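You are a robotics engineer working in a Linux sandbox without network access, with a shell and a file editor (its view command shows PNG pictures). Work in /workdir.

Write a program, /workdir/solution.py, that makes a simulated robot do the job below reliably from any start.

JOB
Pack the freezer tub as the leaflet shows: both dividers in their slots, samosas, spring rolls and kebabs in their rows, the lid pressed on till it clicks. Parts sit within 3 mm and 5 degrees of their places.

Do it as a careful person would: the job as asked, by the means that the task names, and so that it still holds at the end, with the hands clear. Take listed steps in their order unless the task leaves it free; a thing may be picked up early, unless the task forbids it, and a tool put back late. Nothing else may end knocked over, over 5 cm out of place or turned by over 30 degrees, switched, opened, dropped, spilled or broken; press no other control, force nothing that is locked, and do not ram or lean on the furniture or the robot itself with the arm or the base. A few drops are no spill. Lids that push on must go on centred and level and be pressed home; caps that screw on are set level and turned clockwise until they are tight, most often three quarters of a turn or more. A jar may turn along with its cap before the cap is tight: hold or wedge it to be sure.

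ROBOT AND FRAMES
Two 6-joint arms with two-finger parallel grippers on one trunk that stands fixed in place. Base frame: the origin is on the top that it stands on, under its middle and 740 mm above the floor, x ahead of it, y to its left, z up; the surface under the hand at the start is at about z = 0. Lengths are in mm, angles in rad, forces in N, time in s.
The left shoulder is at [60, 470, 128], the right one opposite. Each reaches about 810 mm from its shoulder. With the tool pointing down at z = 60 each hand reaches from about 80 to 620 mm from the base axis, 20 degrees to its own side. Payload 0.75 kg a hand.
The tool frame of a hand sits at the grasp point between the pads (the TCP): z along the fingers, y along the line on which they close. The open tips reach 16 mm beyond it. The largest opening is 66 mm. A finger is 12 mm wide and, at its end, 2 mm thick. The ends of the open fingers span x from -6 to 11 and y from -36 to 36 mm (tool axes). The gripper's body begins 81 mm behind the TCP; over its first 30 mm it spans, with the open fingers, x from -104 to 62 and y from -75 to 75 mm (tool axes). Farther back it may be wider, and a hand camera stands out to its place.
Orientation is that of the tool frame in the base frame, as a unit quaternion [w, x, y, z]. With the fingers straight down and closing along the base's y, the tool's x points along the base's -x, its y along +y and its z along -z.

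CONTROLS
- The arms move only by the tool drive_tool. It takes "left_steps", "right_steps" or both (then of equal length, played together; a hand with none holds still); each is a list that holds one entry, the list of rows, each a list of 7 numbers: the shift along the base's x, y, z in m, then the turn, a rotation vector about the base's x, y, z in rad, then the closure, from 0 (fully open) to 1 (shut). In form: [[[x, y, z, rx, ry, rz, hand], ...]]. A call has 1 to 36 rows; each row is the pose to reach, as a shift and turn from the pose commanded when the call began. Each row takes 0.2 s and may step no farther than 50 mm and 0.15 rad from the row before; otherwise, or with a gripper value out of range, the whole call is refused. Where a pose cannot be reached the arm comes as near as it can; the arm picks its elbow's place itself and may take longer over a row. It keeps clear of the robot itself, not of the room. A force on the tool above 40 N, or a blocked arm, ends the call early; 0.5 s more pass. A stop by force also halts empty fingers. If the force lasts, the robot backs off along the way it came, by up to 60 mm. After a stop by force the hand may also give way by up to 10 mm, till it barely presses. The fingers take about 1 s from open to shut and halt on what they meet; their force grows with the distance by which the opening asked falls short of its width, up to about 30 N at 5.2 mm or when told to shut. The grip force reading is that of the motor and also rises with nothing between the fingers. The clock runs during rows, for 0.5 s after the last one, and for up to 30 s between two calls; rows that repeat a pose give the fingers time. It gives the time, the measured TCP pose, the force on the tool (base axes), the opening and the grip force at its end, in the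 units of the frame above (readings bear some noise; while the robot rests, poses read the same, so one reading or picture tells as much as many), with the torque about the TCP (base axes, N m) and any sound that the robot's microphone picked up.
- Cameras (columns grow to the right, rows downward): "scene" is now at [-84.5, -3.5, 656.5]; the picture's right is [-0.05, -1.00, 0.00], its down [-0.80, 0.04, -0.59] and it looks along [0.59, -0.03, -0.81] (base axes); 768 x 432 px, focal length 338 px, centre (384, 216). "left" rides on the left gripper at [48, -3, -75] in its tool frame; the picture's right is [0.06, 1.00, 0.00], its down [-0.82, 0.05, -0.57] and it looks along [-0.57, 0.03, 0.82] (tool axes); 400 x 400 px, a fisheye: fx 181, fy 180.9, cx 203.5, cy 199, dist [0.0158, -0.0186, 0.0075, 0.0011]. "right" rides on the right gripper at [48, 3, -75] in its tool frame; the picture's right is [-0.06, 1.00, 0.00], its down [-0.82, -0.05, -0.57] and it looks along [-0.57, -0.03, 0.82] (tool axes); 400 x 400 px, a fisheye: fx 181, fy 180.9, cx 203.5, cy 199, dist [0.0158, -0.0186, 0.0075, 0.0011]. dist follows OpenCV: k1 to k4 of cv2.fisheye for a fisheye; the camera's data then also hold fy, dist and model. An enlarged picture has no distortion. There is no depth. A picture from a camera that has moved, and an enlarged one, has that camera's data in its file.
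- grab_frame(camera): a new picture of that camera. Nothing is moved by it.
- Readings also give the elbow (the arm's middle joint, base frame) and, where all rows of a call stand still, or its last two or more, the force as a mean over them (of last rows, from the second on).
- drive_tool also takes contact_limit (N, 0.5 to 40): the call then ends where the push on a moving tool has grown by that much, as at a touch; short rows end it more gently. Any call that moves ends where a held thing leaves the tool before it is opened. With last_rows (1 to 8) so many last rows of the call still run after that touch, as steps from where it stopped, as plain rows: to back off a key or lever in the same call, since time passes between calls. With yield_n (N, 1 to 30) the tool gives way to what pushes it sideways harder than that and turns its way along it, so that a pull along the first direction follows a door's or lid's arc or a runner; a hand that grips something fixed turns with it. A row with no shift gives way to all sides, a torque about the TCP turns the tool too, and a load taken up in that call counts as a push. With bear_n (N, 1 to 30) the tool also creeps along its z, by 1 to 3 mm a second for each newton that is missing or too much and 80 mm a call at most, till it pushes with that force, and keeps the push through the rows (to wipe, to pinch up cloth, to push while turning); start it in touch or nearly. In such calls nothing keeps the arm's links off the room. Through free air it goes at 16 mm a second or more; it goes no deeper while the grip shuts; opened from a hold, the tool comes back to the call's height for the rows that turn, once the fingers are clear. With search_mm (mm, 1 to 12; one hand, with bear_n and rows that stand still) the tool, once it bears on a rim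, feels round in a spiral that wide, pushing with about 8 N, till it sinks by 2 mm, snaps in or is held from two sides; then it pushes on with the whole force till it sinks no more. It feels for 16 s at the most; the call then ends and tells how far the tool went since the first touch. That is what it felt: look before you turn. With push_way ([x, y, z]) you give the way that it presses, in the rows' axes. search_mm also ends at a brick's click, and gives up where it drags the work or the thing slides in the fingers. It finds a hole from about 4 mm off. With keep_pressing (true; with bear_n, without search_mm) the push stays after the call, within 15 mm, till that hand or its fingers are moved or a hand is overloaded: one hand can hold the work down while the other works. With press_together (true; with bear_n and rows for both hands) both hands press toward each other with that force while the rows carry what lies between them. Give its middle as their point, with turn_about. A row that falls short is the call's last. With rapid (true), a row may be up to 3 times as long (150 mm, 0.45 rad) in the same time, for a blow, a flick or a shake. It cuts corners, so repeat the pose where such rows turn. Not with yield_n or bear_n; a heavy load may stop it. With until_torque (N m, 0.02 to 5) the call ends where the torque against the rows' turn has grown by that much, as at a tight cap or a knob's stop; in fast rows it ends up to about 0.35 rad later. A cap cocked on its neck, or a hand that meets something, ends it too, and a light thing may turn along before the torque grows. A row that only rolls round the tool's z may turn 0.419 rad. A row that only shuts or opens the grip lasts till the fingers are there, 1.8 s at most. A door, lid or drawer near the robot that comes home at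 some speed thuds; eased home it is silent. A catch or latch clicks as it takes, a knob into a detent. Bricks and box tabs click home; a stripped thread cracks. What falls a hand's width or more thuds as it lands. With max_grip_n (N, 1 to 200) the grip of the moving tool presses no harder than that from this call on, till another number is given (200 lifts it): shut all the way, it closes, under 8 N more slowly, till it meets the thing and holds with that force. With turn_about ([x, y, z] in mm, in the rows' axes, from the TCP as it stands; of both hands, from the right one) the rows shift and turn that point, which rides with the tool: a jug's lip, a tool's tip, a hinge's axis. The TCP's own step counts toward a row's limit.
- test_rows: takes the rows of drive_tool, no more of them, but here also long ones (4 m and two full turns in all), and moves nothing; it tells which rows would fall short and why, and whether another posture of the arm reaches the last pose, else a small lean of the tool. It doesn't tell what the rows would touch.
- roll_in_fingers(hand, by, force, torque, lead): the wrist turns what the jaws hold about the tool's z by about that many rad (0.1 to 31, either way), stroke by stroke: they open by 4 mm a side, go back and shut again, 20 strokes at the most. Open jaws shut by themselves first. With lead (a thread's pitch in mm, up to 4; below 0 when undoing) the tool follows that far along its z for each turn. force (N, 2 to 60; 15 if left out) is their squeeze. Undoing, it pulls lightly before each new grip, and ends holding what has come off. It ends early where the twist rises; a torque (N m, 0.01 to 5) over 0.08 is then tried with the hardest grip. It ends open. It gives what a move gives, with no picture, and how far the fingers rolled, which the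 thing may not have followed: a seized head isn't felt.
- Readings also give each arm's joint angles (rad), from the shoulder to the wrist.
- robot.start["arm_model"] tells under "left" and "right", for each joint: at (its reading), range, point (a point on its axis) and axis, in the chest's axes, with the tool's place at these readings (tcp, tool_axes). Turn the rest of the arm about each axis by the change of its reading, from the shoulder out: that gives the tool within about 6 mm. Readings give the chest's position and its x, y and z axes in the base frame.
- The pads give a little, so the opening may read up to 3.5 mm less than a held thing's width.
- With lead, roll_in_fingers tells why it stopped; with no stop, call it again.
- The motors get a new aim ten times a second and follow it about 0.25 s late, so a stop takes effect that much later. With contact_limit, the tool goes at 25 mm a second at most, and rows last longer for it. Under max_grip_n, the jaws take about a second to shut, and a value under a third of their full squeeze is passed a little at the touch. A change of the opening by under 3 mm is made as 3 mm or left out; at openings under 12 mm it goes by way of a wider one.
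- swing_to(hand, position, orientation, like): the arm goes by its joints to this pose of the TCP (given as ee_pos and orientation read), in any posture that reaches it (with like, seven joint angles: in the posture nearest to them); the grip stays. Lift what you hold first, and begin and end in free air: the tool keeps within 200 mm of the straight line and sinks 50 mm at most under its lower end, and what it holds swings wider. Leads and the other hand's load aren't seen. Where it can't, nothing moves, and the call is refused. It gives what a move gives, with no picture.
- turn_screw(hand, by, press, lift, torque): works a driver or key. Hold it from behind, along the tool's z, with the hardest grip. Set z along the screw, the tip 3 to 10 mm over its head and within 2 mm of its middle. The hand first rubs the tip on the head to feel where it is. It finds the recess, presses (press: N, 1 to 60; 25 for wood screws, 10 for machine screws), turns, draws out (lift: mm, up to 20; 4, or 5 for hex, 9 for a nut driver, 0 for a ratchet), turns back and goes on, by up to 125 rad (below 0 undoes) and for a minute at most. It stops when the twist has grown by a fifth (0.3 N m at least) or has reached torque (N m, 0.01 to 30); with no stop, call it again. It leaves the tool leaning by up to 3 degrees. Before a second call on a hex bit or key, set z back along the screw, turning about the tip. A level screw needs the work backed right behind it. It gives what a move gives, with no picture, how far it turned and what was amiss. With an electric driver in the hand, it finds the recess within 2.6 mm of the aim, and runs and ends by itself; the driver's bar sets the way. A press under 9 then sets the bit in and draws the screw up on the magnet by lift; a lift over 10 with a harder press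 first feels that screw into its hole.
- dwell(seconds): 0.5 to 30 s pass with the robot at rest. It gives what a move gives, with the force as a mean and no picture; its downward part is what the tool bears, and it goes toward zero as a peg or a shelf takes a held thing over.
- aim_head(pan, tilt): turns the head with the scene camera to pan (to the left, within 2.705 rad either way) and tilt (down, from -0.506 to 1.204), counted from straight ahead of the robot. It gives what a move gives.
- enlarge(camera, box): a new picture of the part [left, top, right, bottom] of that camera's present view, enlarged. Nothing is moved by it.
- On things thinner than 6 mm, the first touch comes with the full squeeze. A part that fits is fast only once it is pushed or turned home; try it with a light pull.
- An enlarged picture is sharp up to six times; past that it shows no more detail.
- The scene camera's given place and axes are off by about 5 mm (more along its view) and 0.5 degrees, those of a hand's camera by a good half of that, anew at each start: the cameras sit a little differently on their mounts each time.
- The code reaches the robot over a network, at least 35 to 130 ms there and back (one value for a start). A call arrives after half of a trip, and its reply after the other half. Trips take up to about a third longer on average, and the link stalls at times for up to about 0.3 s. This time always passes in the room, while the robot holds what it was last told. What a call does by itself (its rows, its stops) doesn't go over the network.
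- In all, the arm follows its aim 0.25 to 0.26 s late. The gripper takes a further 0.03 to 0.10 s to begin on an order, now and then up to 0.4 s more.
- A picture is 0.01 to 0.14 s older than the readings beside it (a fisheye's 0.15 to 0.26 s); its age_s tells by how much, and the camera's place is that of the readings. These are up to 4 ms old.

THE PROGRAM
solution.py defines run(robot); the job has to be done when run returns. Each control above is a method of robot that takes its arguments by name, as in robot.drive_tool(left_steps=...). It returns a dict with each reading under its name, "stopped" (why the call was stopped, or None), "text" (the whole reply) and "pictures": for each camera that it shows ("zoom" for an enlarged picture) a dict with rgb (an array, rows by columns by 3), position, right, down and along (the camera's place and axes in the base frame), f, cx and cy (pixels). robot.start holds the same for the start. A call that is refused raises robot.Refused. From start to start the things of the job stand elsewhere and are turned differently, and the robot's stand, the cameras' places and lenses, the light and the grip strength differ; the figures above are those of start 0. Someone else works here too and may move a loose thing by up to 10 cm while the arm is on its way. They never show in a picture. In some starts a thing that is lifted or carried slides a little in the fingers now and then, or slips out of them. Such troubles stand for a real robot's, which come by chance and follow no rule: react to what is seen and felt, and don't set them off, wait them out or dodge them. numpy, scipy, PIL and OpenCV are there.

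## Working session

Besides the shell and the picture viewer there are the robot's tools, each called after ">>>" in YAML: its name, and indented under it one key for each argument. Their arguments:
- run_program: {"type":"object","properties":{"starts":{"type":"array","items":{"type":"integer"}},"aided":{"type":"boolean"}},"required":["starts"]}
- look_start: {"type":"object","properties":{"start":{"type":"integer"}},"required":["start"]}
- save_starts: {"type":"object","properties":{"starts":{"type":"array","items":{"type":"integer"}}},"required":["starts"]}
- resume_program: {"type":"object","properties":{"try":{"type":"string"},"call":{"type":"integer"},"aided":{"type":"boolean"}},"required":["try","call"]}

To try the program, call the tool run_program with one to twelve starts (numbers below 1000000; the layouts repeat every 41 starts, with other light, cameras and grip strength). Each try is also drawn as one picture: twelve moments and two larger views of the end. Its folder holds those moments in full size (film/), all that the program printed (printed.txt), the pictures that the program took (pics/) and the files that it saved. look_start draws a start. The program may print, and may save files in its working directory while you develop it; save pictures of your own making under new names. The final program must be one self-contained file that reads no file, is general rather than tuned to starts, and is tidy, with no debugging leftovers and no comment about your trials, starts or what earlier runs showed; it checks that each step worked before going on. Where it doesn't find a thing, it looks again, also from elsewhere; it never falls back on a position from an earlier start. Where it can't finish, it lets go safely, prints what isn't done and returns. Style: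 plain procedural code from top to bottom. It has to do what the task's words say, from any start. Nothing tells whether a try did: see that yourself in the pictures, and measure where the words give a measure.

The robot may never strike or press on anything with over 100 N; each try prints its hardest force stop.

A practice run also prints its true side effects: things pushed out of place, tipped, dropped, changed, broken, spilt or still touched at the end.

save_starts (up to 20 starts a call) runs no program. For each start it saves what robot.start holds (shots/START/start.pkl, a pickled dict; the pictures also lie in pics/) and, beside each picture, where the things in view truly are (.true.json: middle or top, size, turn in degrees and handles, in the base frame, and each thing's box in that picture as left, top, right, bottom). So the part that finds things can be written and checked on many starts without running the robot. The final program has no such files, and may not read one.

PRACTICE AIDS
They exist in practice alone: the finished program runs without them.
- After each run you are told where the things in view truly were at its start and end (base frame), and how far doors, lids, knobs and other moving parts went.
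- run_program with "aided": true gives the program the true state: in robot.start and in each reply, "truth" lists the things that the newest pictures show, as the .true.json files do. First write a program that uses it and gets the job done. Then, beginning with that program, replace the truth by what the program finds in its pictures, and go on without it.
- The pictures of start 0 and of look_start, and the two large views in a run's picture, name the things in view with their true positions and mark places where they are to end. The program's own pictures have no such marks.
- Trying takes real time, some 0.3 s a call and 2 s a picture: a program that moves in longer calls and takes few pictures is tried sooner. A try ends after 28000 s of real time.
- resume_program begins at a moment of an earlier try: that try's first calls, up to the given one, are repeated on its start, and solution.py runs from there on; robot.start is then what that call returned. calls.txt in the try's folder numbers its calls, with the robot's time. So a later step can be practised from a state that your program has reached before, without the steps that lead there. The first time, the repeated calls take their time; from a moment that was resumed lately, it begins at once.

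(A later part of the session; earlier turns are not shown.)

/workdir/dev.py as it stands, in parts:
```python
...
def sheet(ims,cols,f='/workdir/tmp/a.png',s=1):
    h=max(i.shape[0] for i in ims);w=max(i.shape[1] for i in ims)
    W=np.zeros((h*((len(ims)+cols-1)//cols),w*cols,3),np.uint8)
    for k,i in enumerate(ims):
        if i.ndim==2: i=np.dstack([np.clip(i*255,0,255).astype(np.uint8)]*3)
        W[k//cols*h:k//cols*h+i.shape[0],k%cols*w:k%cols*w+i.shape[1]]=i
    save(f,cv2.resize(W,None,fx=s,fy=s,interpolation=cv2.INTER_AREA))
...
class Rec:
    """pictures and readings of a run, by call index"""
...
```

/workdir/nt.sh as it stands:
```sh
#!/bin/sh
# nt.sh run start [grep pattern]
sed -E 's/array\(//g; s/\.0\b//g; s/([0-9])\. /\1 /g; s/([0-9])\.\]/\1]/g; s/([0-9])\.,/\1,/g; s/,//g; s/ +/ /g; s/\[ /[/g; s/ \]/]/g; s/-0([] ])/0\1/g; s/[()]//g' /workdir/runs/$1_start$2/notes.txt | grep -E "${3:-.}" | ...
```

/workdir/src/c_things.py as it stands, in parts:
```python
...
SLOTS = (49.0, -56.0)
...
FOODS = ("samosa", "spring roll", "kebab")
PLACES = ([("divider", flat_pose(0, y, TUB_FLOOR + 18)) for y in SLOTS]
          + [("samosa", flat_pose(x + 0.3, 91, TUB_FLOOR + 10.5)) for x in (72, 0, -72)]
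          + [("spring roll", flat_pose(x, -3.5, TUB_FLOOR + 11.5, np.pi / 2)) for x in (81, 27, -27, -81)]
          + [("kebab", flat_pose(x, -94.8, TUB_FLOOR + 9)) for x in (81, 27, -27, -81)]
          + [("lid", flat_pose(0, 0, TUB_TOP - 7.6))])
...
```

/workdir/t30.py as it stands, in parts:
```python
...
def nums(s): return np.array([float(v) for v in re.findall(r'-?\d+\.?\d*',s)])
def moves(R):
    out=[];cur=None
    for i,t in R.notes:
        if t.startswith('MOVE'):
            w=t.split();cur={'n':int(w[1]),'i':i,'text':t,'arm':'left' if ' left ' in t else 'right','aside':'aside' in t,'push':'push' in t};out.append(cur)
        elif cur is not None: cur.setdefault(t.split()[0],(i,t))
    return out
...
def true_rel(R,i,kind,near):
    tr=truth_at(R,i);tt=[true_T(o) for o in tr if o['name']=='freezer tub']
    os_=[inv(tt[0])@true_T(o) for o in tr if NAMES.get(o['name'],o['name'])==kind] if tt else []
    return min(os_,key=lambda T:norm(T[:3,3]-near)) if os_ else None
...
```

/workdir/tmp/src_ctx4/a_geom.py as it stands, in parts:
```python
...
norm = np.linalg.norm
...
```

```bash
cd /workdir && cat > t37.py <<'EOF'
from dev import *
from t30 import moves,nums
for r in sorted(glob.glob(sys.argv[1])):
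    R=Rec(r);out=[]
    for i,t in R.notes:
        if t.startswith('MOVE 2 '): w=t.split();out.append('NONE' if 'none' in t else w[3][0]+('P' if 'push' in t else 'A' if 'aside' in t else 'M')+'%.0f'%nums(t[t.index('cost'):])[0])
        if t.startswith('= 2 '): v=nums(t[t.index('scene'):]);out.append('(%.1f %.1f %.0f)'%(v[0],v[1],v[3]))
        if t.startswith('MOVE 13'): break
    print(r[5:],*out)
EOF
python t37.py 'runs/02[01]_*' | cut -c1-330; ./nt.sh 022 16 . 130 | sed -n '3,28p'
```

```text
020_start0 lM1 (-15.6 0.9 0) lP0 (-0.1 -0.1 0)
020_start10 lM6 (-16.3 0.1 1) rP1 (2.4 0.6 2) (0.9 0.3 2)
020_start15 lM0 (-14.5 0.9 1) lP0 (-0.2 -1.4 1)
020_start2 lM1 (-15.3 0.6 -0) lP0 (-2.1 -0.6 -1)
020_start4 lM3 (-13.0 -2.0 0) lP1 (1.0 -2.0 -2)
020_start8 lM6 (-14.9 1.0 0) rP1 (0.8 1.1 2)
021_start1
021_start11 lM6 (-16.4 -1.2 0) rP1 (2.2 -1.2 1) rA26 (3.5 -1.4 -3) NONE (3.6 -1.5 -3) NONE (3.5 -1.3 -2) NONE (3.7 -1.4 -3) NONE (3.6 -1.5 -4) NONE (3.9 -1.3 -2) NONE (3.6 -1.5 -3) NONE (3.7 -1.4 -3) NONE (3.6 -1.6 -4) NONE (3.7 -1.4 -3)
021_start12 lM0 (-16.8 0.9 0) lP0 (0.6 -0.9 -0)
021_start13 lM2 lM2 (-16.0 1.0 0) lP1 (2.0 0.6 0) NONE (2.1 0.4 -1) NONE (1.9 0.4 -0) NONE (2.3 0.4 -1) NONE (2.2 0.4 -1) NONE (2.2 0.4 -1)
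021_start14 lM6 lM6 (-16.6 -2.2 0) rM6 (-15.8 1.2 -0) rP1 (-0.6 1.6 2)
021_start16
021_start17 lM0 (-16.3 0.9 0) lP0 (1.4 0.3 1) (2.0 0.1 -1)
021_start3 lM7 (-15.7 -2.0 0) rM4 (-15.6 -0.6 -1) rP1 (1.1 -0.8 -0)
021_start5 lM2 (-16.0 0.0 0) lP1 (2.1 -0.5 -0) NONE (1.8 -0.3 -0) NONE (2.0 -0.4 -0)
021_start6 lM0 (-14.3 0.7 -0) lP0 (0.2 -0.3 -0)
021_start7 lM4 (-14.4 -1.6 -1) lP1 (0.6 -1.7 -3)
021_start9 lM6 (-15.5 -3.8 3) rM5 (-14.8 -2.2 1) rM6 (-14.4 -0.1 0) rP1 (1.0 0.9 2)
 75 MOVE 0 divider right from [208.5 -110 38] cost 0 drop 0 lean 0
 78 seen 1 [0.2 -1.4 -0.3 0 0.1 0]
 82 approach [0.2 0.4 0.5 0.2 -0.1 -0.1]
 83 gripped 1.9 of 3 25.2
 86 held 1 [0 -1.2 0 0.4 -0.7 -0.4] 1.9
 86 tub 0.96 [2.9 0.5 0.5 0 0 -0.2]
 89 hover [0.1 0.2 -0.5 -0.1 -0.3 0.2] [3 50 64 0 1] [402 -108 -90]
 92 down [2.4 -1.4 0.2 0 0.2 0.6] [-1.3 -0.2 4.3] [0 53 22 -2 0] [403 -109 -90]
 97 tub 1 [1.1 -0.3 0.3 0.2 0 0.2]
 97 inspect 1 [0.1 3.2 1.1 0.1 0 -1.8]
 104 = 0 true [0 4 0 -2] 0 scene [0.1 2.8 0 -2.3] 0.68
 104 MOVE 0 divider right from [405.8 -57.3 34] cost 0 drop 0 lean 0
 107 seen 0.95 [0 -0.7 -2.1 -0.1 0 0.1]
 110 approach [-0.5 -0.2 0.7 0.1 -0.1 0.1]
 111 gripped 1.9 of 3 24.8
 114 held 1 [0 -1.4 0 0.5 -3.2 -0.5] 1.9
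 114 tub 0.95 [2.3 -0.6 0.3 0 -0.1 -0.2]
 116 hover [0.2 0.4 -0.8 0 0.1 0] [3 50 66 0 3] [402 -109 -90]
 119 down [0.5 0.1 1.9 0.1 0 -0.2] [-5.2 -6.7 -0.6] [1 49 23 0 0] [404 -108 -90]
 124 tub 1 [2.2 0.3 0.3 0.2 0 -0.3]
 124 inspect 1 [0 -0.3 -0.5 0 0 0.1]
 131 = 0 true [1 0 0 0] 0 scene [0 0 0 0] 0.68
 131 MOVE 1 divider right from [249.7 -109.8 38] cost 0.01 drop 0 lean 0
 134 seen 1 [-0.6 -1.3 -1.2 0 -0.1 0.1]
 138 approach [0 0.2 -0.1 0.1 -0.1 0]
 139 gripped 1.9 of 3 25.3
```

```bash
cd /workdir && cat > t38.py <<'EOF'
from dev import *
from t30 import moves,nums
for r in sorted(glob.glob(sys.argv[1])):
    R=Rec(r);sc=[(i,nums(t[t.index('scene'):])) for i,t in R.notes if t.startswith('= 2 ')]
    for m in moves(R):
        if not m['push'] or 'pushed' not in m: continue
        b=[v for i,v in sc if i<=m['i']][-1];a=[v for i,v in sc if i>m['i']][0]
        seen=nums(m['seen'][1])[1:];tub=nums(m['tub'][1])[1:];ap=nums(m['approach'][1]);pu=nums(m['pushed'][1])
        hy=b[1]+seen[1]-tub[1]-np.radians(tub[5])*72
        print(r[5:],m['arm'][0],'scene y',b[1],'hand y %.1f'%hy,'finger shift %.1f'%(-hy+ap[1]-pu[1]),'moved y %.1f'%(a[1]-b[1]),'| x',a[0],'miss',pu[0],'hand-scene x %.1f'%(seen[0]-tub[0]+np.radians(tub[5])*91),'tub',tub[:3],'seen',seen[:3],'yaw',b[3],a[3])
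EOF
python t38.py 'runs/02[01]_*'
```

```text
020_start0 l scene y 0.9 hand y 1.0 finger shift -2.0 moved y -1.0 | x -0.1 miss 0.9 hand-scene x -0.7 tub [ 1.1 -0.1 -0.6] seen [0.4 0.  0.5] yaw 0.2 0.5
020_start10 r scene y 0.1 hand y 0.7 finger shift -0.0 moved y 0.5 | x 2.4 miss 0.0 hand-scene x -1.4 tub [0.1 1.1 0.1] seen [-1.1  1.6  2.2] yaw 1.1 1.9
020_start15 l scene y 0.9 hand y 1.0 finger shift -1.5 moved y -2.3 | x -0.2 miss 0.3 hand-scene x 0.4 tub [ 0.4  0.4 -0.9] seen [ 1.   0.4 -1.4] yaw 1.3 0.6
020_start2 l scene y 0.6 hand y 0.4 finger shift -1.4 moved y -1.2 | x -2.1 miss 1.4 hand-scene x -3.3 tub [ 0.3  0.5 -0.2] seen [-2.8  0.2  3.7] yaw -0.1 -0.6
020_start4 l scene y -2.0 hand y -1.6 finger shift 2.7 moved y 0.0 | x 1.0 miss -0.2 hand-scene x 0.1 tub [ 0.3 -0.1 -0. ] seen [ 0.9 -0.1  0. ] yaw 0.3 -1.7
020_start8 r scene y 1.0 hand y 1.9 finger shift -1.3 moved y 0.1 | x 0.8 miss -0.1 hand-scene x -1.2 tub [ 0.9  0.7 -0.1] seen [0.  1.3 1.4] yaw 0.2 2.0
021_start11 r scene y -1.2 hand y -0.5 finger shift 0.6 moved y 0.0 | x 2.2 miss 0.4 hand-scene x -2.4 tub [-0.2  0.5 -0.1] seen [-2.3  0.9  2. ] yaw 0.4 1.3
021_start12 l scene y 0.9 hand y 1.6 finger shift -1.2 moved y -1.8 | x 0.6 miss 0.0 hand-scene x -0.4 tub [ 0.4 -0.3  0. ] seen [0.  0.4 0.5] yaw 0.1 -0.3
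021_start13 l scene y 1.0 hand y 1.5 finger shift -2.2 moved y -0.4 | x 2.0 miss 1.0 hand-scene x -0.9 tub [-0.1  0.2  0. ] seen [-0.5  0.3  0.6] yaw 0.4 0.3
021_start14 r scene y 1.2 hand y 2.2 finger shift -1.2 moved y 0.4 | x -0.6 miss 0.1 hand-scene x -1.0 tub [-0.5 -0.6  0.1] seen [-1.2  0.1  1.6] yaw -0.5 2.3
021_start17 l scene y 0.9 hand y 1.0 finger shift -1.4 moved y -0.6 | x 1.4 miss -1.6 hand-scene x 0.9 tub [-0.4  0.1 -0.2] seen [ 0.8 -0.1  0.3] yaw 0.5 0.6
021_start3 r scene y -0.6 hand y 0.6 finger shift -0.6 moved y -0.2 | x 1.1 miss -0.1 hand-scene x -0.4 tub [ 0.2 -0.7  0.4] seen [0.1 0.2 0.5] yaw -1.1 -0.5
021_start5 l scene y 0.0 hand y 0.6 finger shift 0.3 moved y -0.5 | x 2.1 miss 0.0 hand-scene x -1.4 tub [ 0.3  0.2 -0.2] seen [-0.9  0.7  0.6] yaw 0.1 -0.2
021_start6 l scene y 0.7 hand y 1.0 finger shift -2.5 moved y -1.0 | x 0.2 miss 1.0 hand-scene x -0.6 tub [ 0.6  0.1 -0.5] seen [-0.   0.4 -1. ] yaw -0.3 -0.4
021_start7 l scene y -1.6 hand y -0.9 finger shift 1.0 moved y -0.1 | x 0.6 miss -0.2 hand-scene x -0.7 tub [-1.5  0.   0.2] seen [-1.4  0.1  0.6] yaw -0.6 -2.6
021_start9 r scene y -0.1 hand y 0.3 finger shift -1.0 moved y 1.0 | x 1.0 miss 0.1 hand-scene x -1.6 tub [1.3 0.2 0.1] seen [-0.   0.3 -0.1] yaw 0.5 1.5
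```

```bash
cd /workdir && cat > t39.py <<'EOF'
from dev import *
from t30 import moves,nums
for r in sorted(sum([glob.glob(a) for a in sys.argv[1:]],[])):
    try: R=Rec(r)
    except Exception: continue
    ms=moves(R);k=0
    for m in ms:
        if 'gripped' in m: k+=1
        if 'STOPPED' in m and 'gripped' in m:
            i=m['STOPPED'][0];g=m['gripped'][0];L=R.L;a=m['arm']
            print(r[5:],'carry',k,PLACES[m['n']][0],m['STOPPED'][1][8:60],'call',i-g,'dt %.1f'%(L[i][2]['time']-L[g][2]['time']),'from',L[g][2][a+'_ee_pos'],'at',L[i][2][a+'_ee_pos'],'w',L[i][2][a+'_gripper_width'])
        if 'held' in m:
            v=nums(m['held'][1])
            if norm(v[1:4])>4 or abs(v[4:7]).max()>6: print(r[5:],'   slid',k,PLACES[m['n']][0],v)
EOF
python t39.py 'runs/01[6-9]_*' 'runs/02[01]_*' | cut -c1-220; grep -h -i -B1 -A1 "left the tool" runs/021_start7/calls.txt | cut -c1-300 | head
```

```text
020_start0    slid 5 samosa [ 0.98 -0.2  -0.2  -1.4   1.3  -6.1  -0.9  51.6 ]
020_start10 carry 22 kebab stopped in row 20 (left hand): the held thing left t call 2 dt 7.7 from [465.4, 109.2, 29.7] at [149.8, -3.8, 107.6] w 18.2
020_start4 carry 10 spring roll stopped in row 9 (left hand): the held thing left th call 16 dt 28.9 from [398.6, 334.8, 33.9] at [370.9, 359.5, 143.2] w 9.6
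020_start4 carry 18 kebab stopped in row 7 (right hand): the held thing left t call 2 dt 5.4 from [149.3, 204.3, 25.9] at [199.2, 116.1, 110.7] w 13.2
021_start11 carry 4 samosa stopped in row 3 (right hand): the held thing left t call 1 dt 2.4 from [472.6, -16.8, 46.7] at [471.8, -16.9, 79.7] w 19.4
021_start12    slid 9 spring roll [ 0.92  1.3   0.4   1.3   0.1   7.3   0.1  24.7 ]
021_start14 carry 3 samosa stopped in row 7 (left hand): the held thing left th call 1 dt 2.3 from [352.9, 174.0, 36.0] at [352.7, 174.0, 81.2] w 36.4
021_start14    slid 6 samosa [ 0.95  0.   -0.3  -1.1   1.8  -6.1  -2.2  50.7 ]
021_start14 carry 13 kebab stopped in row 7 (right hand): the held thing left t call 1 dt 1.8 from [126.8, -68.4, 21.5] at [126.3, -67.2, 67.9] w 28.0
021_start7 carry 16 kebab stopped in row 7 (right hand): the held thing left t call 1 dt 2.6 from [234.6, 157.9, 34.2] at [235.1, 159.2, 82.2] w 17.6
021_start9    slid 3 samosa [ 0.97  1.7  -0.3  -1.4   1.2  -6.3  -0.6  50.5 ]
```

```bash
cd /workdir && for a in "020 10" "020 4" "021 14" "021 7"; do echo == $a; ./nt.sh $a . 120 | grep -B5 STOPPED | grep -v '^ *[0-9]* =' ; done; python - <<'EOF'
from dev import *
from t30 import moves,nums
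for k in FOODS:
    v=[]
    for r in sorted(glob.glob('runs/02[01]_*')):
        for m in moves(Rec(r)):
            if PLACES[m['n']][0]==k and 'gripped' in m: g=nums(m['gripped'][1]);v.append([g[0]-g[1],g[2]])
    v=np.array(v);print(k,len(v),np.percentile(v[:,0],[0,5,50,95,100]),np.percentile(v[:,1],[0,5,50,95,100]))
EOF
```

```text
== 020 10
 728 MOVE 12 kebab left from [469.6 123.5 20.7] cost 4.96 drop 2 lean 0 aside
 731 seen 0.95 [0.7 -1.6 0 0.1 -0.3 0]
 737 approach [1 0.4 0.9 0.1 -0.4 0]
 738 gripped 38.9 of 40.95 4.4
 740 STOPPED stopped in row 20 left hand: the held thing left the tool; the commanded pose is now the measured one
== 020 4
 383 gripped 23.8 of 26.52 2.6
 388 held 0.91 [-0.2 0 -0.9 0 1 -0.2] 23.8
 388 tub 0.54 [-0.6 0 0.5 0 0 0]
 395 held 0.95 [0.9 0.1 2.1 0.1 0.2 0.1] 23.8
 395 tub 0.6 [0.2 -0.4 0.3 0 0 0]
 399 STOPPED stopped in row 9 left hand: the held thing left the tool; the commanded pose is now the measured one
--
 609 MOVE 11 kebab right from [155.5 211.7 9.4] cost 7.81 drop 1 lean 32
 612 seen 1 [-2.9 -1 2.4 -0.1 0.1 0]
 618 approach [1.4 -0.2 0.4 0 -0.2 -0.1]
 619 gripped 38.8 of 40.95 3.2
 621 STOPPED stopped in row 7 right hand: the held thing left the tool; the commanded pose is now the measured one
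== 021 14
 166 MOVE 2 samosa left from [344.6 178.9 22.7] cost 5.63 drop 4 lean 24.33
 169 seen 0.97 [2.6 -0.6 2 -0.3 0.3 0]
 174 approach [-0.3 -0.1 -0.1 -0.2 0 0.1]
 175 gripped 51.5 of 52.3 2.2
 176 STOPPED stopped in row 7 left hand: the held thing left the tool; the commanded pose is now the measured one
--
 468 MOVE 9 kebab right from [121.4 -57.8 9.1] cost 4.2 drop 8 lean 0
 471 seen 0.98 [0.9 -0.9 -0.7 0 -0.1 0]
 476 approach [-0.2 0.4 -0.8 0.1 0.2 0.2]
 477 gripped 39.2 of 40.95 4.2
 478 STOPPED stopped in row 7 right hand: the held thing left the tool; the commanded pose is now the measured one
== 021 7
 509 MOVE 10 kebab right from [236.9 162.4 20.7] cost 3.9 drop 1 lean 24
 512 seen 0.98 [-1.2 0 1.6 0 -0.1 0]
 517 approach [-0.2 0.3 -0.4 0.1 0 -0.1]
 518 gripped 39.2 of 40.95 3.3
 519 STOPPED stopped in row 7 right hand: the held thing left the tool; the commanded pose is now the measured one
samosa 61 [-4.48 -2.68 -1.88 -0.78 -0.52] [1.5 2.  3.6 5.1 5.4]
spring roll 95 [-5.06 -4.43 -2.32 -1.52 -1.23] [ 1.    1.74  2.8   8.99 12.5 ]
kebab 95 [-40.95  -2.61  -1.85  -1.55  -1.25] [ 2.   3.   4.1  5.4 17.8]
```

```bash
cd /workdir && python - <<'EOF'
from dev import *
from t30 import moves,nums
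for r in sorted(glob.glob('runs/02[01]_*')):
    R=Rec(r);o=[]
    for m in moves(R):
        k=PLACES[m['n']][0]
        if k in FOODS and 'gripped' in m:
            g=nums(m['gripped'][1]);i=m['gripped'][0];a=m['arm']
            if k=='spring roll': o.append('%s%.1f/%.0f'%(a[0],g[0]-g[1],g[2]))
            if g[2]>7: print('   ',r[5:],i,k,m['text'][-40:],g,[(R.L[j][2].get(a+'_gripper_width'),R.L[j][2].get(a+'_grasp_force')) for j in range(i-1,i+3)])
    print(r[5:],*o)
EOF
```

```text
    020_start0 391 spring roll 386.4  23.1] cost 2.46 drop 1 lean 11.31 [23.5  26.63  9.6 ] [(35.9, 0.0), (23.5, 9.6), (24.0, 4.7), (24.0, 4.4)]
    020_start0 448 kebab .6  20.7] cost 0.0 drop 2 lean 0.0 aside [ 0.   40.95 17.8 ] [(50.0, 0.0), (0.0, 17.8), (49.4, 0.1), (49.4, 0.1)]
020_start0 r-3.2/6 l-3.5/4 l-2.2/3 l-3.1/10
    020_start10 345 spring roll    0.5  10.9] cost 3.69 drop 1 lean 14.0 [23.1  27.04 12.5 ] [(36.0, 0.0), (23.1, 12.5), (23.3, 5.5), (23.3, 4.2)]
020_start10 l-3.5/4 r-3.9/12 r-3.4/4 r-2.3/3 l-4.0/5 r-2.5/3 r-2.3/4 l-1.8/2 r-4.6/2 l-3.9/6 r-3.6/4
    020_start15 326 spring roll  329.3  22.9] cost 1.77 drop 1 lean 16.0 [21.7  26.52  8.9 ] [(36.1, 0.1), (21.7, 8.9), (22.8, 4.3), (22.8, 4.6)]
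020_start15 l-3.5/4 l-4.8/9 l-1.8/2 r-3.3/4 l-1.8/3 r-3.7/4
020_start2 l-1.4/2 r-3.3/6 l-2.1/3 l-2.1/3 l-2.0/3
020_start4 l-2.2/3 l-2.1/2 r-2.9/4 l-2.5/3 l-2.7/3 r-2.2/3 l-1.5/2 r-2.7/3 l-1.3/2 r-1.5/3
020_start8 r-1.4/2 l-2.6/3 l-3.9/4 l-1.5/1 l-3.9/3 r-4.7/2 r-2.4/2 r-3.6/4
021_start1
021_start11
    021_start12 514 kebab .3  -0.3   9.3] cost 4.2 drop 8 lean 0.0 [ 0.   40.95 14.3 ] [(49.9, 0.0), (0.0, 14.3), (50.2, 0.1), (50.2, 0.0)]
021_start12 l-2.0/2 l-2.0/2 l-1.8/3 l-1.8/3 r-1.5/3
021_start13 r-3.5/5 l-2.6/3 l-2.3/2 l-2.3/2 r-4.4/2
    021_start14 357 spring roll 161.2  11.3] cost 4.37 drop 1 lean 17.89 [23.8  26.73 12.4 ] [(35.6, 0.1), (23.8, 12.4), (23.8, 4.4), (23.8, 5.6)]
021_start14 r-2.9/12 l-2.9/4 l-3.0/5 l-1.9/3
021_start16
021_start17 l-3.8/4 l-2.3/2 l-2.3/2 r-2.3/3 l-1.2/2
021_start3 l-4.2/4 r-3.6/3 l-1.7/2 r-2.3/3 r-2.3/2 l-2.3/3 r-2.3/3 l-2.3/3 r-2.3/4 r-2.6/4
    021_start5 301 spring roll 168.2  11.3] cost 6.08 drop 1 lean 16.12 [23.  27.  11.5] [(36.0, 0.0), (23.0, 11.5), (23.0, 4.9), (23.0, 5.2)]
    021_start5 436 spring roll 379.2  23.2] cost 3.43 drop 1 lean 17.89 [22.3  26.73  9.2 ] [(36.0, 0.1), (22.3, 9.2), (23.0, 4.4), (23.0, 4.8)]
021_start5 r-4.0/12 r-2.1/3 l-2.4/2 r-2.4/2 l-2.4/3 l-4.4/9
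021_start6 l-1.8/4 l-2.0/2 l-1.6/3 l-2.0/3
021_start7 r-1.8/2 l-2.0/2 l-2.0/2 l-2.0/3 r-2.0/2 r-2.0/3 r-2.0/2
021_start9 r-1.8/2 l-1.8/1 r-2.6/3 l-2.6/3 l-5.1/1
```

```bash
cd /workdir && python - <<'EOF'
from dev import *
for r,i in (('runs/020_start0',448),('runs/021_start12',514)):
    R=Rec(r);print(r)
    for j,t in R.notes:
        if i-12<j<i+22 and not t.startswith('='): print('  ',j,t[:110])
    for j in range(i-12,i+12):
        t=[o['centre'] for o in R.L[j][2].get('truth',[]) if o['name']=='kebab']
        if t: print(j,t)
EOF
```

```text
runs/020_start0
   440 MOVE 10 kebab left from [383.2 192.6  20.7] cost 0.0 drop 2 lean 0.0 aside
   443 seen 0.98 [ 0.3 -1.1  0.5  0.1 -0.2 -0. ]
   447 approach [ 0.4 -0.1  0.3 -0.  -0.2  0.2]
   448 gripped 0.0 of 40.95 17.8
   456 MOVE 10 kebab left from [234.5 278.4  20.6] cost 0.0 drop 2 lean 0.0 aside
   459 seen 1.0 [ 0.7 -0.5  1.7  0.1 -0.2  0. ]
   462 approach [-0.3 -0.2 -0.5 -0.   0.   0. ]
   463 gripped 39.4 of 40.95 3.8
   468 held 0.98 [ 0.1 -0.1  0.9 -0.2  0.4  0.1] 38.9
436 [[465.0, 187.0, 21.0], [385.0, 187.0, 21.0], [483.0, -121.0, 25.0], [237.0, 274.0, 21.0]]
437 [[465.0, 187.0, 21.0], [385.0, 187.0, 21.0], [483.0, -121.0, 25.0], [237.0, 274.0, 21.0]]
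438 [[465.0, 187.0, 21.0], [385.0, 187.0, 21.0], [483.0, -121.0, 25.0], [237.0, 274.0, 21.0]]
439 [[465.0, 187.0, 21.0], [385.0, 187.0, 21.0], [483.0, -121.0, 25.0], [237.0, 274.0, 21.0]]
440 [[465.0, 187.0, 21.0], [385.0, 187.0, 21.0], [483.0, -121.0, 25.0], [237.0, 274.0, 21.0]]
441 [[465.0, 187.0, 21.0], [385.0, 187.0, 21.0], [483.0, -121.0, 25.0], [237.0, 274.0, 21.0]]
442 [[465.0, 187.0, 21.0], [385.0, 187.0, 21.0], [483.0, -121.0, 25.0], [237.0, 274.0, 21.0]]
443 [[465.0, 187.0, 21.0], [385.0, 187.0, 21.0], [483.0, -121.0, 25.0], [237.0, 274.0, 21.0]]
444 [[465.0, 187.0, 21.0], [385.0, 187.0, 21.0], [483.0, -121.0, 25.0], [237.0, 274.0, 21.0]]
445 [[465.0, 187.0, 21.0], [454.0, 242.0, 21.0], [483.0, -121.0, 25.0], [237.0, 274.0, 21.0]]
446 [[465.0, 187.0, 21.0], [454.0, 242.0, 21.0], [483.0, -121.0, 25.0], [237.0, 274.0, 21.0]]
447 [[465.0, 187.0, 21.0], [454.0, 242.0, 21.0], [483.0, -121.0, 25.0], [237.0, 274.0, 21.0]]
448 [[465.0, 187.0, 21.0], [454.0, 242.0, 21.0], [483.0, -121.0, 25.0], [237.0, 274.0, 21.0]]
449 [[465.0, 187.0, 21.0], [454.0, 242.0, 21.0], [483.0, -121.0, 25.0], [237.0, 274.0, 21.0]]
450 [[465.0, 187.0, 21.0], [454.0, 242.0, 21.0], [483.0, -121.0, 25.0], [237.0, 274.0, 21.0]]
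451 [[465.0, 187.0, 21.0], [454.0, 242.0, 21.0], [483.0, -121.0, 25.0], [237.0, 274.0, 21.0]]
452 [[465.0, 187.0, 21.0], [454.0, 242.0, 21.0], [483.0, -121.0, 25.0], [237.0, 274.0, 21.0]]
453 [[465.0, 187.0, 21.0], [454.0, 242.0, 21.0], [483.0, -121.0, 25.0], [237.0, 274.0, 21.0]]
454 [[465.0, 187.0, 21.0], [454.0, 242.0, 21.0], [483.0, -121.0, 25.0], [237.0, 274.0, 21.0]]
455 [[465.0, 187.0, 21.0], [454.0, 242.0, 21.0], [483.0, -121.0, 25.0], [237.0, 274.0, 21.0]]
456 [[465.0, 187.0, 21.0], [454.0, 242.0, 21.0], [483.0, -121.0, 25.0], [237.0, 274.0, 21.0]]
457 [[465.0, 187.0, 21.0], [454.0, 242.0, 21.0], [483.0, -121.0, 25.0], [237.0, 274.0, 21.0]]
458 [[465.0, 187.0, 21.0], [454.0, 242.0, 21.0], [483.0, -121.0, 25.0], [237.0, 274.0, 21.0]]
459 [[465.0, 187.0, 21.0], [454.0, 242.0, 21.0], [483.0, -121.0, 25.0], [237.0, 274.0, 21.0]]
runs/021_start12
   503 MOVE 12 kebab right from [133.3  -0.3   9.3] cost 4.2 drop 8 lean 0.0
   506 seen 0.97 [ 0.9 -1.3  0.8  0.   0.1  0. ]
   513 approach [-0.4  0.3 -0.2  0.1 -0.  -0. ]
   514 gripped 0.0 of 40.95 14.3
   523 MOVE 12 kebab right from [114.2 -62.5   9.2] cost 5.89 drop 4 lean 11.31
   526 seen 0.98 [ 1.5 -0.7  0.2  0.   0.  -0. ]
   532 approach [-0.5 -0.1 -0.5 -0.1  0.4  0.3]
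   533 gripped 38.6 of 40.97 3.7
502 [[378.0, -102.0, 25.0], [429.0, -102.0, 25.0], [485.0, -103.0, 25.0], [129.0, 3.0, 9.0]]
503 [[378.0, -102.0, 25.0], [429.0, -102.0, 25.0], [485.0, -103.0, 25.0], [129.0, 3.0, 9.0]]
504 [[378.0, -102.0, 25.0], [429.0, -102.0, 25.0], [485.0, -103.0, 25.0], [129.0, 3.0, 9.0]]
505 [[378.0, -102.0, 25.0], [429.0, -102.0, 25.0], [485.0, -103.0, 25.0], [129.0, 3.0, 9.0]]
506 [[378.0, -102.0, 25.0], [429.0, -102.0, 25.0], [485.0, -103.0, 25.0], [129.0, 3.0, 9.0]]
507 [[378.0, -102.0, 25.0], [429.0, -102.0, 25.0], [485.0, -103.0, 25.0], [129.0, 3.0, 9.0]]
508 [[378.0, -102.0, 25.0], [429.0, -102.0, 25.0], [485.0, -103.0, 25.0], [109.0, -59.0, 9.0]]
509 [[378.0, -102.0, 25.0], [429.0, -102.0, 25.0], [485.0, -103.0, 25.0], [109.0, -59.0, 9.0]]
510 [[378.0, -102.0, 25.0], [429.0, -102.0, 25.0], [485.0, -103.0, 25.0], [109.0, -59.0, 9.0]]
511 [[378.0, -102.0, 25.0], [429.0, -102.0, 25.0], [485.0, -103.0, 25.0], [109.0, -59.0, 9.0]]
512 [[378.0, -102.0, 25.0], [429.0, -102.0, 25.0], [485.0, -103.0, 25.0], [109.0, -59.0, 9.0]]
513 [[378.0, -102.0, 25.0], [429.0, -102.0, 25.0], [485.0, -103.0, 25.0], [109.0, -59.0, 9.0]]
514 [[378.0, -102.0, 25.0], [429.0, -102.0, 25.0], [485.0, -103.0, 25.0], [109.0, -59.0, 9.0]]
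515 [[378.0, -102.0, 25.0], [429.0, -102.0, 25.0], [485.0, -103.0, 25.0], [109.0, -59.0, 9.0]]
516 [[378.0, -102.0, 25.0], [429.0, -102.0, 25.0], [485.0, -103.0, 25.0], [109.0, -59.0, 9.0]]
517 [[378.0, -102.0, 25.0], [429.0, -102.0, 25.0], [485.0, -103.0, 25.0], [109.0, -59.0, 9.0]]
518 [[378.0, -102.0, 25.0], [429.0, -102.0, 25.0], [485.0, -103.0, 25.0], [109.0, -59.0, 9.0]]
519 [[378.0, -102.0, 25.0], [429.0, -102.0, 25.0], [485.0, -103.0, 25.0], [109.0, -59.0, 9.0]]
520 [[378.0, -102.0, 25.0], [429.0, -102.0, 25.0], [485.0, -103.0, 25.0], [109.0, -59.0, 9.0]]
521 [[378.0, -102.0, 25.0], [429.0, -102.0, 25.0], [485.0, -103.0, 25.0], [109.0, -59.0, 9.0]]
522 [[378.0, -102.0, 25.0], [429.0, -102.0, 25.0], [485.0, -103.0, 25.0], [109.0, -59.0, 9.0]]
523 [[378.0, -102.0, 25.0], [429.0, -102.0, 25.0], [485.0, -103.0, 25.0], [109.0, -59.0, 9.0]]
524 [[378.0, -102.0, 25.0], [429.0, -102.0, 25.0], [485.0, -103.0, 25.0], [109.0, -59.0, 9.0]]
525 [[378.0, -102.0, 25.0], [429.0, -102.0, 25.0], [485.0, -103.0, 25.0], [109.0, -59.0, 9.0]]
```

```bash
cd /workdir && python - <<'EOF'
from dev import *
from t30 import moves,nums
import collections
c=collections.Counter()
for r in sorted(glob.glob('runs/02[012]_*')):
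    R=Rec(r);seen=set()
    for l in R.L:
        for o in l[2].get('truth',[]):
            if o['name'] in FOODS and 25<o.get('tilt',0)<155 and o['centre'][2]<45: seen.add((o['name'],o['tilt']//10*10,o['centre'][2]//5*5))
    hv=[(m['arm'][0],nums(m['tub'][1])[1:3],nums(m['hover'][1])[6:9]-[0,SLOTS[m['n']],0]) for m in moves(R) if m['n']<2 and 'hover' in m]
    tt=[];
    for j,l in enumerate(R.L):
        t=[o['centre'][:2] for o in l[2].get('truth',[]) if o['name']=='freezer tub']
        if t and (not tt or norm(np.subtract(t[0],tt[-1][1]))>4): tt.append((j,t[0]))
    print(r[5:],seen or '',*['%s %s %s'%(a,b,c[:2]) for a,b,c in hv],tt if len(tt)>1 else '')
EOF
ls runs/022_start16/v00* | head -20
```

```text
020_start0  l [ 0.6 -0.2] [1. 0.] r [0.6 0. ] [0. 3.] [(0, [402.0, -8.0]), (128, [401.0, -16.0]), (129, [402.0, -28.0])]
020_start10 {('samosa', 30, 10.0)} r [0.3 0.8] [1. 0.] r [0.6 0.2] [0. 0.] 
020_start15  l [-0.1 -0. ] [ 0. -1.] l [ 0.9 -0.3] [1. 0.] r [0.2 0.1] [1. 0.] 
020_start2  l [1.4 0.6] [0. 1.] r [1.2 0.4] [2. 0.] 
020_start4 {('spring roll', 30, 20.0), ('spring roll', 30, 15.0)} r [0.3 0.5] [0. 0.] r [0.4 0.5] [1. 1.] 
020_start8  r [1.  0.9] [0.1 2. ] r [0.3 0.3] [1. 1.] 
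021_start1  
021_start11 {('samosa', 30, 10.0)} r [0.4 0.1] [0. 0.] r [0.1 0.3] [-1.  1.] 
021_start12  l [ 1.2 -0.1] [1. 0.] r [ 1.  -0.1] [1. 1.] 
021_start13 {('kebab', 40, 15.0)} r [0.7 0.7] [0. 0.] r [0.4 0.7] [-1.  1.] 
021_start14  r [ 0.1 -0.4] [1. 0.] r [0.3 0.4] [0. 1.] 
021_start16  
021_start17  l [0.1 0.3] [1. 0.] r [ 0.4 -0.2] [1. 1.] 
021_start3  r [ 0.9 -0.5] [2. 0.] r [1.5 0.5] [2. 0.] 
021_start5  r [-0.7 -0.7] [-1. -1.] r [0.3 0.9] [0. 1.] 
021_start6  l [2.3 0.6] [3. 1.] r [ 1.2 -0.1] [1. 0.] [(0, [402.0, -8.0]), (462, [402.0, -2.0])]
021_start7 {('spring roll', 30, 15.0)} r [0.2 0.3] [1. 0.] r [0.6 0.8] [0. 1.] 
021_start9  r [1.2 0.1] [2. 0.] r [0.7 0.7] [0. 2.] [(0, [402.0, -108.0]), (130, [399.0, -119.0]), (131, [400.0, -128.0])]
022_start1 {('samosa', 70, 25.0), ('samosa', 30, 25.0), ('samosa', 60, 25.0), ('samosa', 50, 25.0)} l [ 1.  -0.1] [1. 0.] r [0.3 0.6] [1. 2.] 
022_start11 {('samosa', 30, 10.0)} r [-0.4  0.2] [0. 0.] r [0.2 0.4] [0. 0.] 
022_start16  r [2.9 0.5] [3. 1.] r [ 2.3 -0.6] [3. 1.] r [0.4 0.8] [1. 1.] [(0, [402.0, -108.0]), (148, [398.0, -114.0])]
runs/022_start16/v0078_seen.jpg
runs/022_start16/v0086_held.jpg
runs/022_start16/v0086_tub.jpg
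runs/022_start16/v0097_inspect.jpg
runs/022_start16/v0097_tub.jpg
```

```bash
cd /workdir && ./nt.sh 020 0 . 130 | awk '$1>=118 && $1<=150'; echo; ./nt.sh 021 9 . 130 | awk '$1>=118 && $1<=150'; echo;  ./nt.sh 021 6 . 130 | awk '$1>=450 && $1<=500';  python - <<'EOF'
from dev import *
for r,a,b in (('runs/020_start0',125,133),('runs/021_start9',127,134),('runs/021_start6',459,466),('runs/022_start16',145,151)):
    R=Rec(r)
    print(r,[(j,R.L[j][0][:5],[o['centre'][:2] for o in R.L[j][2].get('truth',[]) if o['name']=='freezer tub']) for j in range(a,b)])
sheet([cv2.imread('runs/022_start16/v%s_tub.jpg'%k)[...,::-1] for k in('0086','0114')],2,s=2)
EOF
```

```text
 120 held 0.98 [0 -1.4 0 0.4 -1.2 -0.3] 1.9
 120 tub 0.96 [0.6 0 0.5 0 0 -0.1]
 124 hover [0.1 -0.5 -0.7 -0.1 0 0] [0 -53 67 0 1] [402 -9 -90]
 127 down [0.4 -3.9 -19.8 -1.6 1.2 0.1] [-3.6 -3.8 20.1] [-1 -51 46 -1 6] [403 -8 -90]
 130 held 0.99 [0 -0.1 0 0.3 -6.3 -0.1] 1.9
 130 tub 0.4 [0 7.6 -0.5 0.2 0.1 1.1]
 137 held 1 [0 -0.3 0 0.4 0.6 0.5] 1.9
 137 tub 0.97 [-0.2 0.3 0.6 0 0 -0.1]
 141 hover [0.2 0 0.1 0 -0.2 -0.1] [0.1 -54 67 0 2] [402 -28 -89]
 144 down [-0.7 1.5 4.2 0.1 -0.2 0.2] [-3.6 -2.9 -1] [0 -56 22 0 1] [402 -27 -89]
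 149 tub 1 [0.6 -0.1 0.5 0.3 0.1 -0.1]
 149 inspect 1 [0 -0.1 1.3 0.1 0 -0.1]

 119 approach [-0.7 0.6 0.2 0 0.5 0.1]
 120 gripped 1.9 of 3 33
 124 held 1 [0 -0.9 0 0.3 0.2 0.2] 1.9
 124 tub 0.95 [0.7 0.7 0.8 0.1 0.1 -0.1]
 126 hover [0.2 -0.2 0.7 0.1 0 0.1] [0 -54 63 -1 0] [401 -110 -90]
 129 down [0.1 -5 -20.5 -1.5 1.4 0.2] [-6.7 -5.2 28.2] [0 -50 46 -1 6] [402 -109 -90]
 132 held 0.99 [0 0 0 0.2 -5.4 -0.2] 1.9
 132 tub 0.26 [-0.3 7.4 -0.4 0.2 0.1 1.2]
 138 held 1 [0 -0.2 0 0.2 0 0.2] 1.9
 138 tub 0.98 [0.8 0.3 0.2 0.2 0 -0.2]
 140 hover [-0.1 -0.4 0.7 0 0.2 0] [1 -55 64 0 1] [400 -128 -89]
 143 down [-1.8 -0.5 1.9 -0.2 0.5 0] [0.5 1.1 0.8] [0 -55 22 0 1] [402 -127 -89]
 148 tub 0.93 [2 2 -0.1 0.1 -0.1 0]
 148 inspect 0.99 [0 -0.2 2.7 0 0 0]

 452 approach [0 0.7 -0.2 0 -0.3 0]
 453 gripped 38.8 of 41.04 3.1
 458 held 0.94 [0.5 0.7 -0.4 0 0.2 -0.1] 38.8
 458 tub 0.94 [-0.1 0.8 0.3 0.1 0 0]
 460 release [0.2 -0.3 0.3 -0.4 0.3 0] tilt 0.22 [2.2 -3.5 0.8]
 469 = 12 true [1 -0.2 0 0] 0 scene [0.3 -0.1 -0.2 0] 0.95
 469 MOVE 13 lid right from [363.7 -294.6 12] cost 1.31 drop 0 lean 16
 472 seen 1 [-2.4 0.2 0.3 0.1 0.5 -0.4]
 477 approach [-0.3 -0.7 -0.9 -0.3 0 0]
 478 gripped 15.6 of 16 21.8
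 482 held 0.96 [-2.8 -0.3 1.8 -0.3 0.4 0] 15.6
 482 tub 0.63 [0.1 0.6 -0.2 0.4 -0.1 0.1]
 488 hover [0.3 0.3 1.5 0.2 -0.2 -0.1] [0 0 44.5 0 1] [402 -2 -90]
 490 down 7 [-0.1 0 -1.5 -0.7 0.4 0] [-5.4 -7 3.9] [1 0 35.5 0 0] [402 -2 -90]
 491 down 11 [-0.5 -0.3 -1.4 -0.7 0.5 0.1] [-4.5 -6.1 10.3] [1 1 35.5 0 0] [402 -2 -90]
 492 down 15 [-0.5 -0.9 -1.3 -1 0.6 0] [-5.3 -8.3 10.7] [0 1 35.5 0 0] [403 -2 -90]
 493 down 19 [-0.8 -1.3 -1.2 -1.5 0.9 0.1] [-2.7 -4.4 16.3] [1 0 35.5 0 0] [403 -1 -90]
 494 down 23 [-1.3 -1.5 -1 -1.8 1.3 0.1] [-4.1 -5.9 19.3] [1 1 35.5 0 0] [403 -1 -90]
 495 SOUND snap
 495 down 27 [-1.2 -1.7 -0.1 -1.7 1 0] [-8.9 -11.2 22.3] [0 0 34.5 0 0] [404 0 -90]
runs/020_start0 [(125, 'drive', [[402.0, -9.0]]), (126, 'drive', [[402.0, -9.0]]), (127, 'drive', [[403.0, -8.0]]), (128, 'drive', [[401.0, -16.0]]), (129, 'drive', [[402.0, -28.0]]), (130, 'grab_', [[402.0, -28.0]]), (131, 'drive', [[402.0, -28.0]]), (132, 'enlar', [[402.0, -28.0]])]
runs/021_start9 [(127, 'drive', [[401.0, -109.0]]), (128, 'drive', [[401.0, -109.0]]), (129, 'drive', [[402.0, -109.0]]), (130, 'drive', [[399.0, -119.0]]), (131, 'drive', [[400.0, -128.0]]), (132, 'grab_', [[400.0, -128.0]]), (133, 'drive', [[400.0, -128.0]])]
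runs/021_start6 [(459, 'drive', [[404.0, -8.0]]), (460, 'drive', [[404.0, -8.0]]), (461, 'drive', [[404.0, -7.0]]), (462, 'drive', [[402.0, -2.0]]), (463, 'drive', [[402.0, -2.0]]), (464, 'drive', [[402.0, -2.0]]), (465, 'drive', [[402.0, -2.0]])]
runs/022_start16 [(145, 'drive', [[405.0, -109.0]]), (146, 'drive', [[405.0, -108.0]]), (147, 'drive', [[400.0, -110.0]]), (148, 'drive', [[398.0, -114.0]]), (149, 'grab_', [[398.0, -114.0]]), (150, 'drive', [[398.0, -114.0]])]
```

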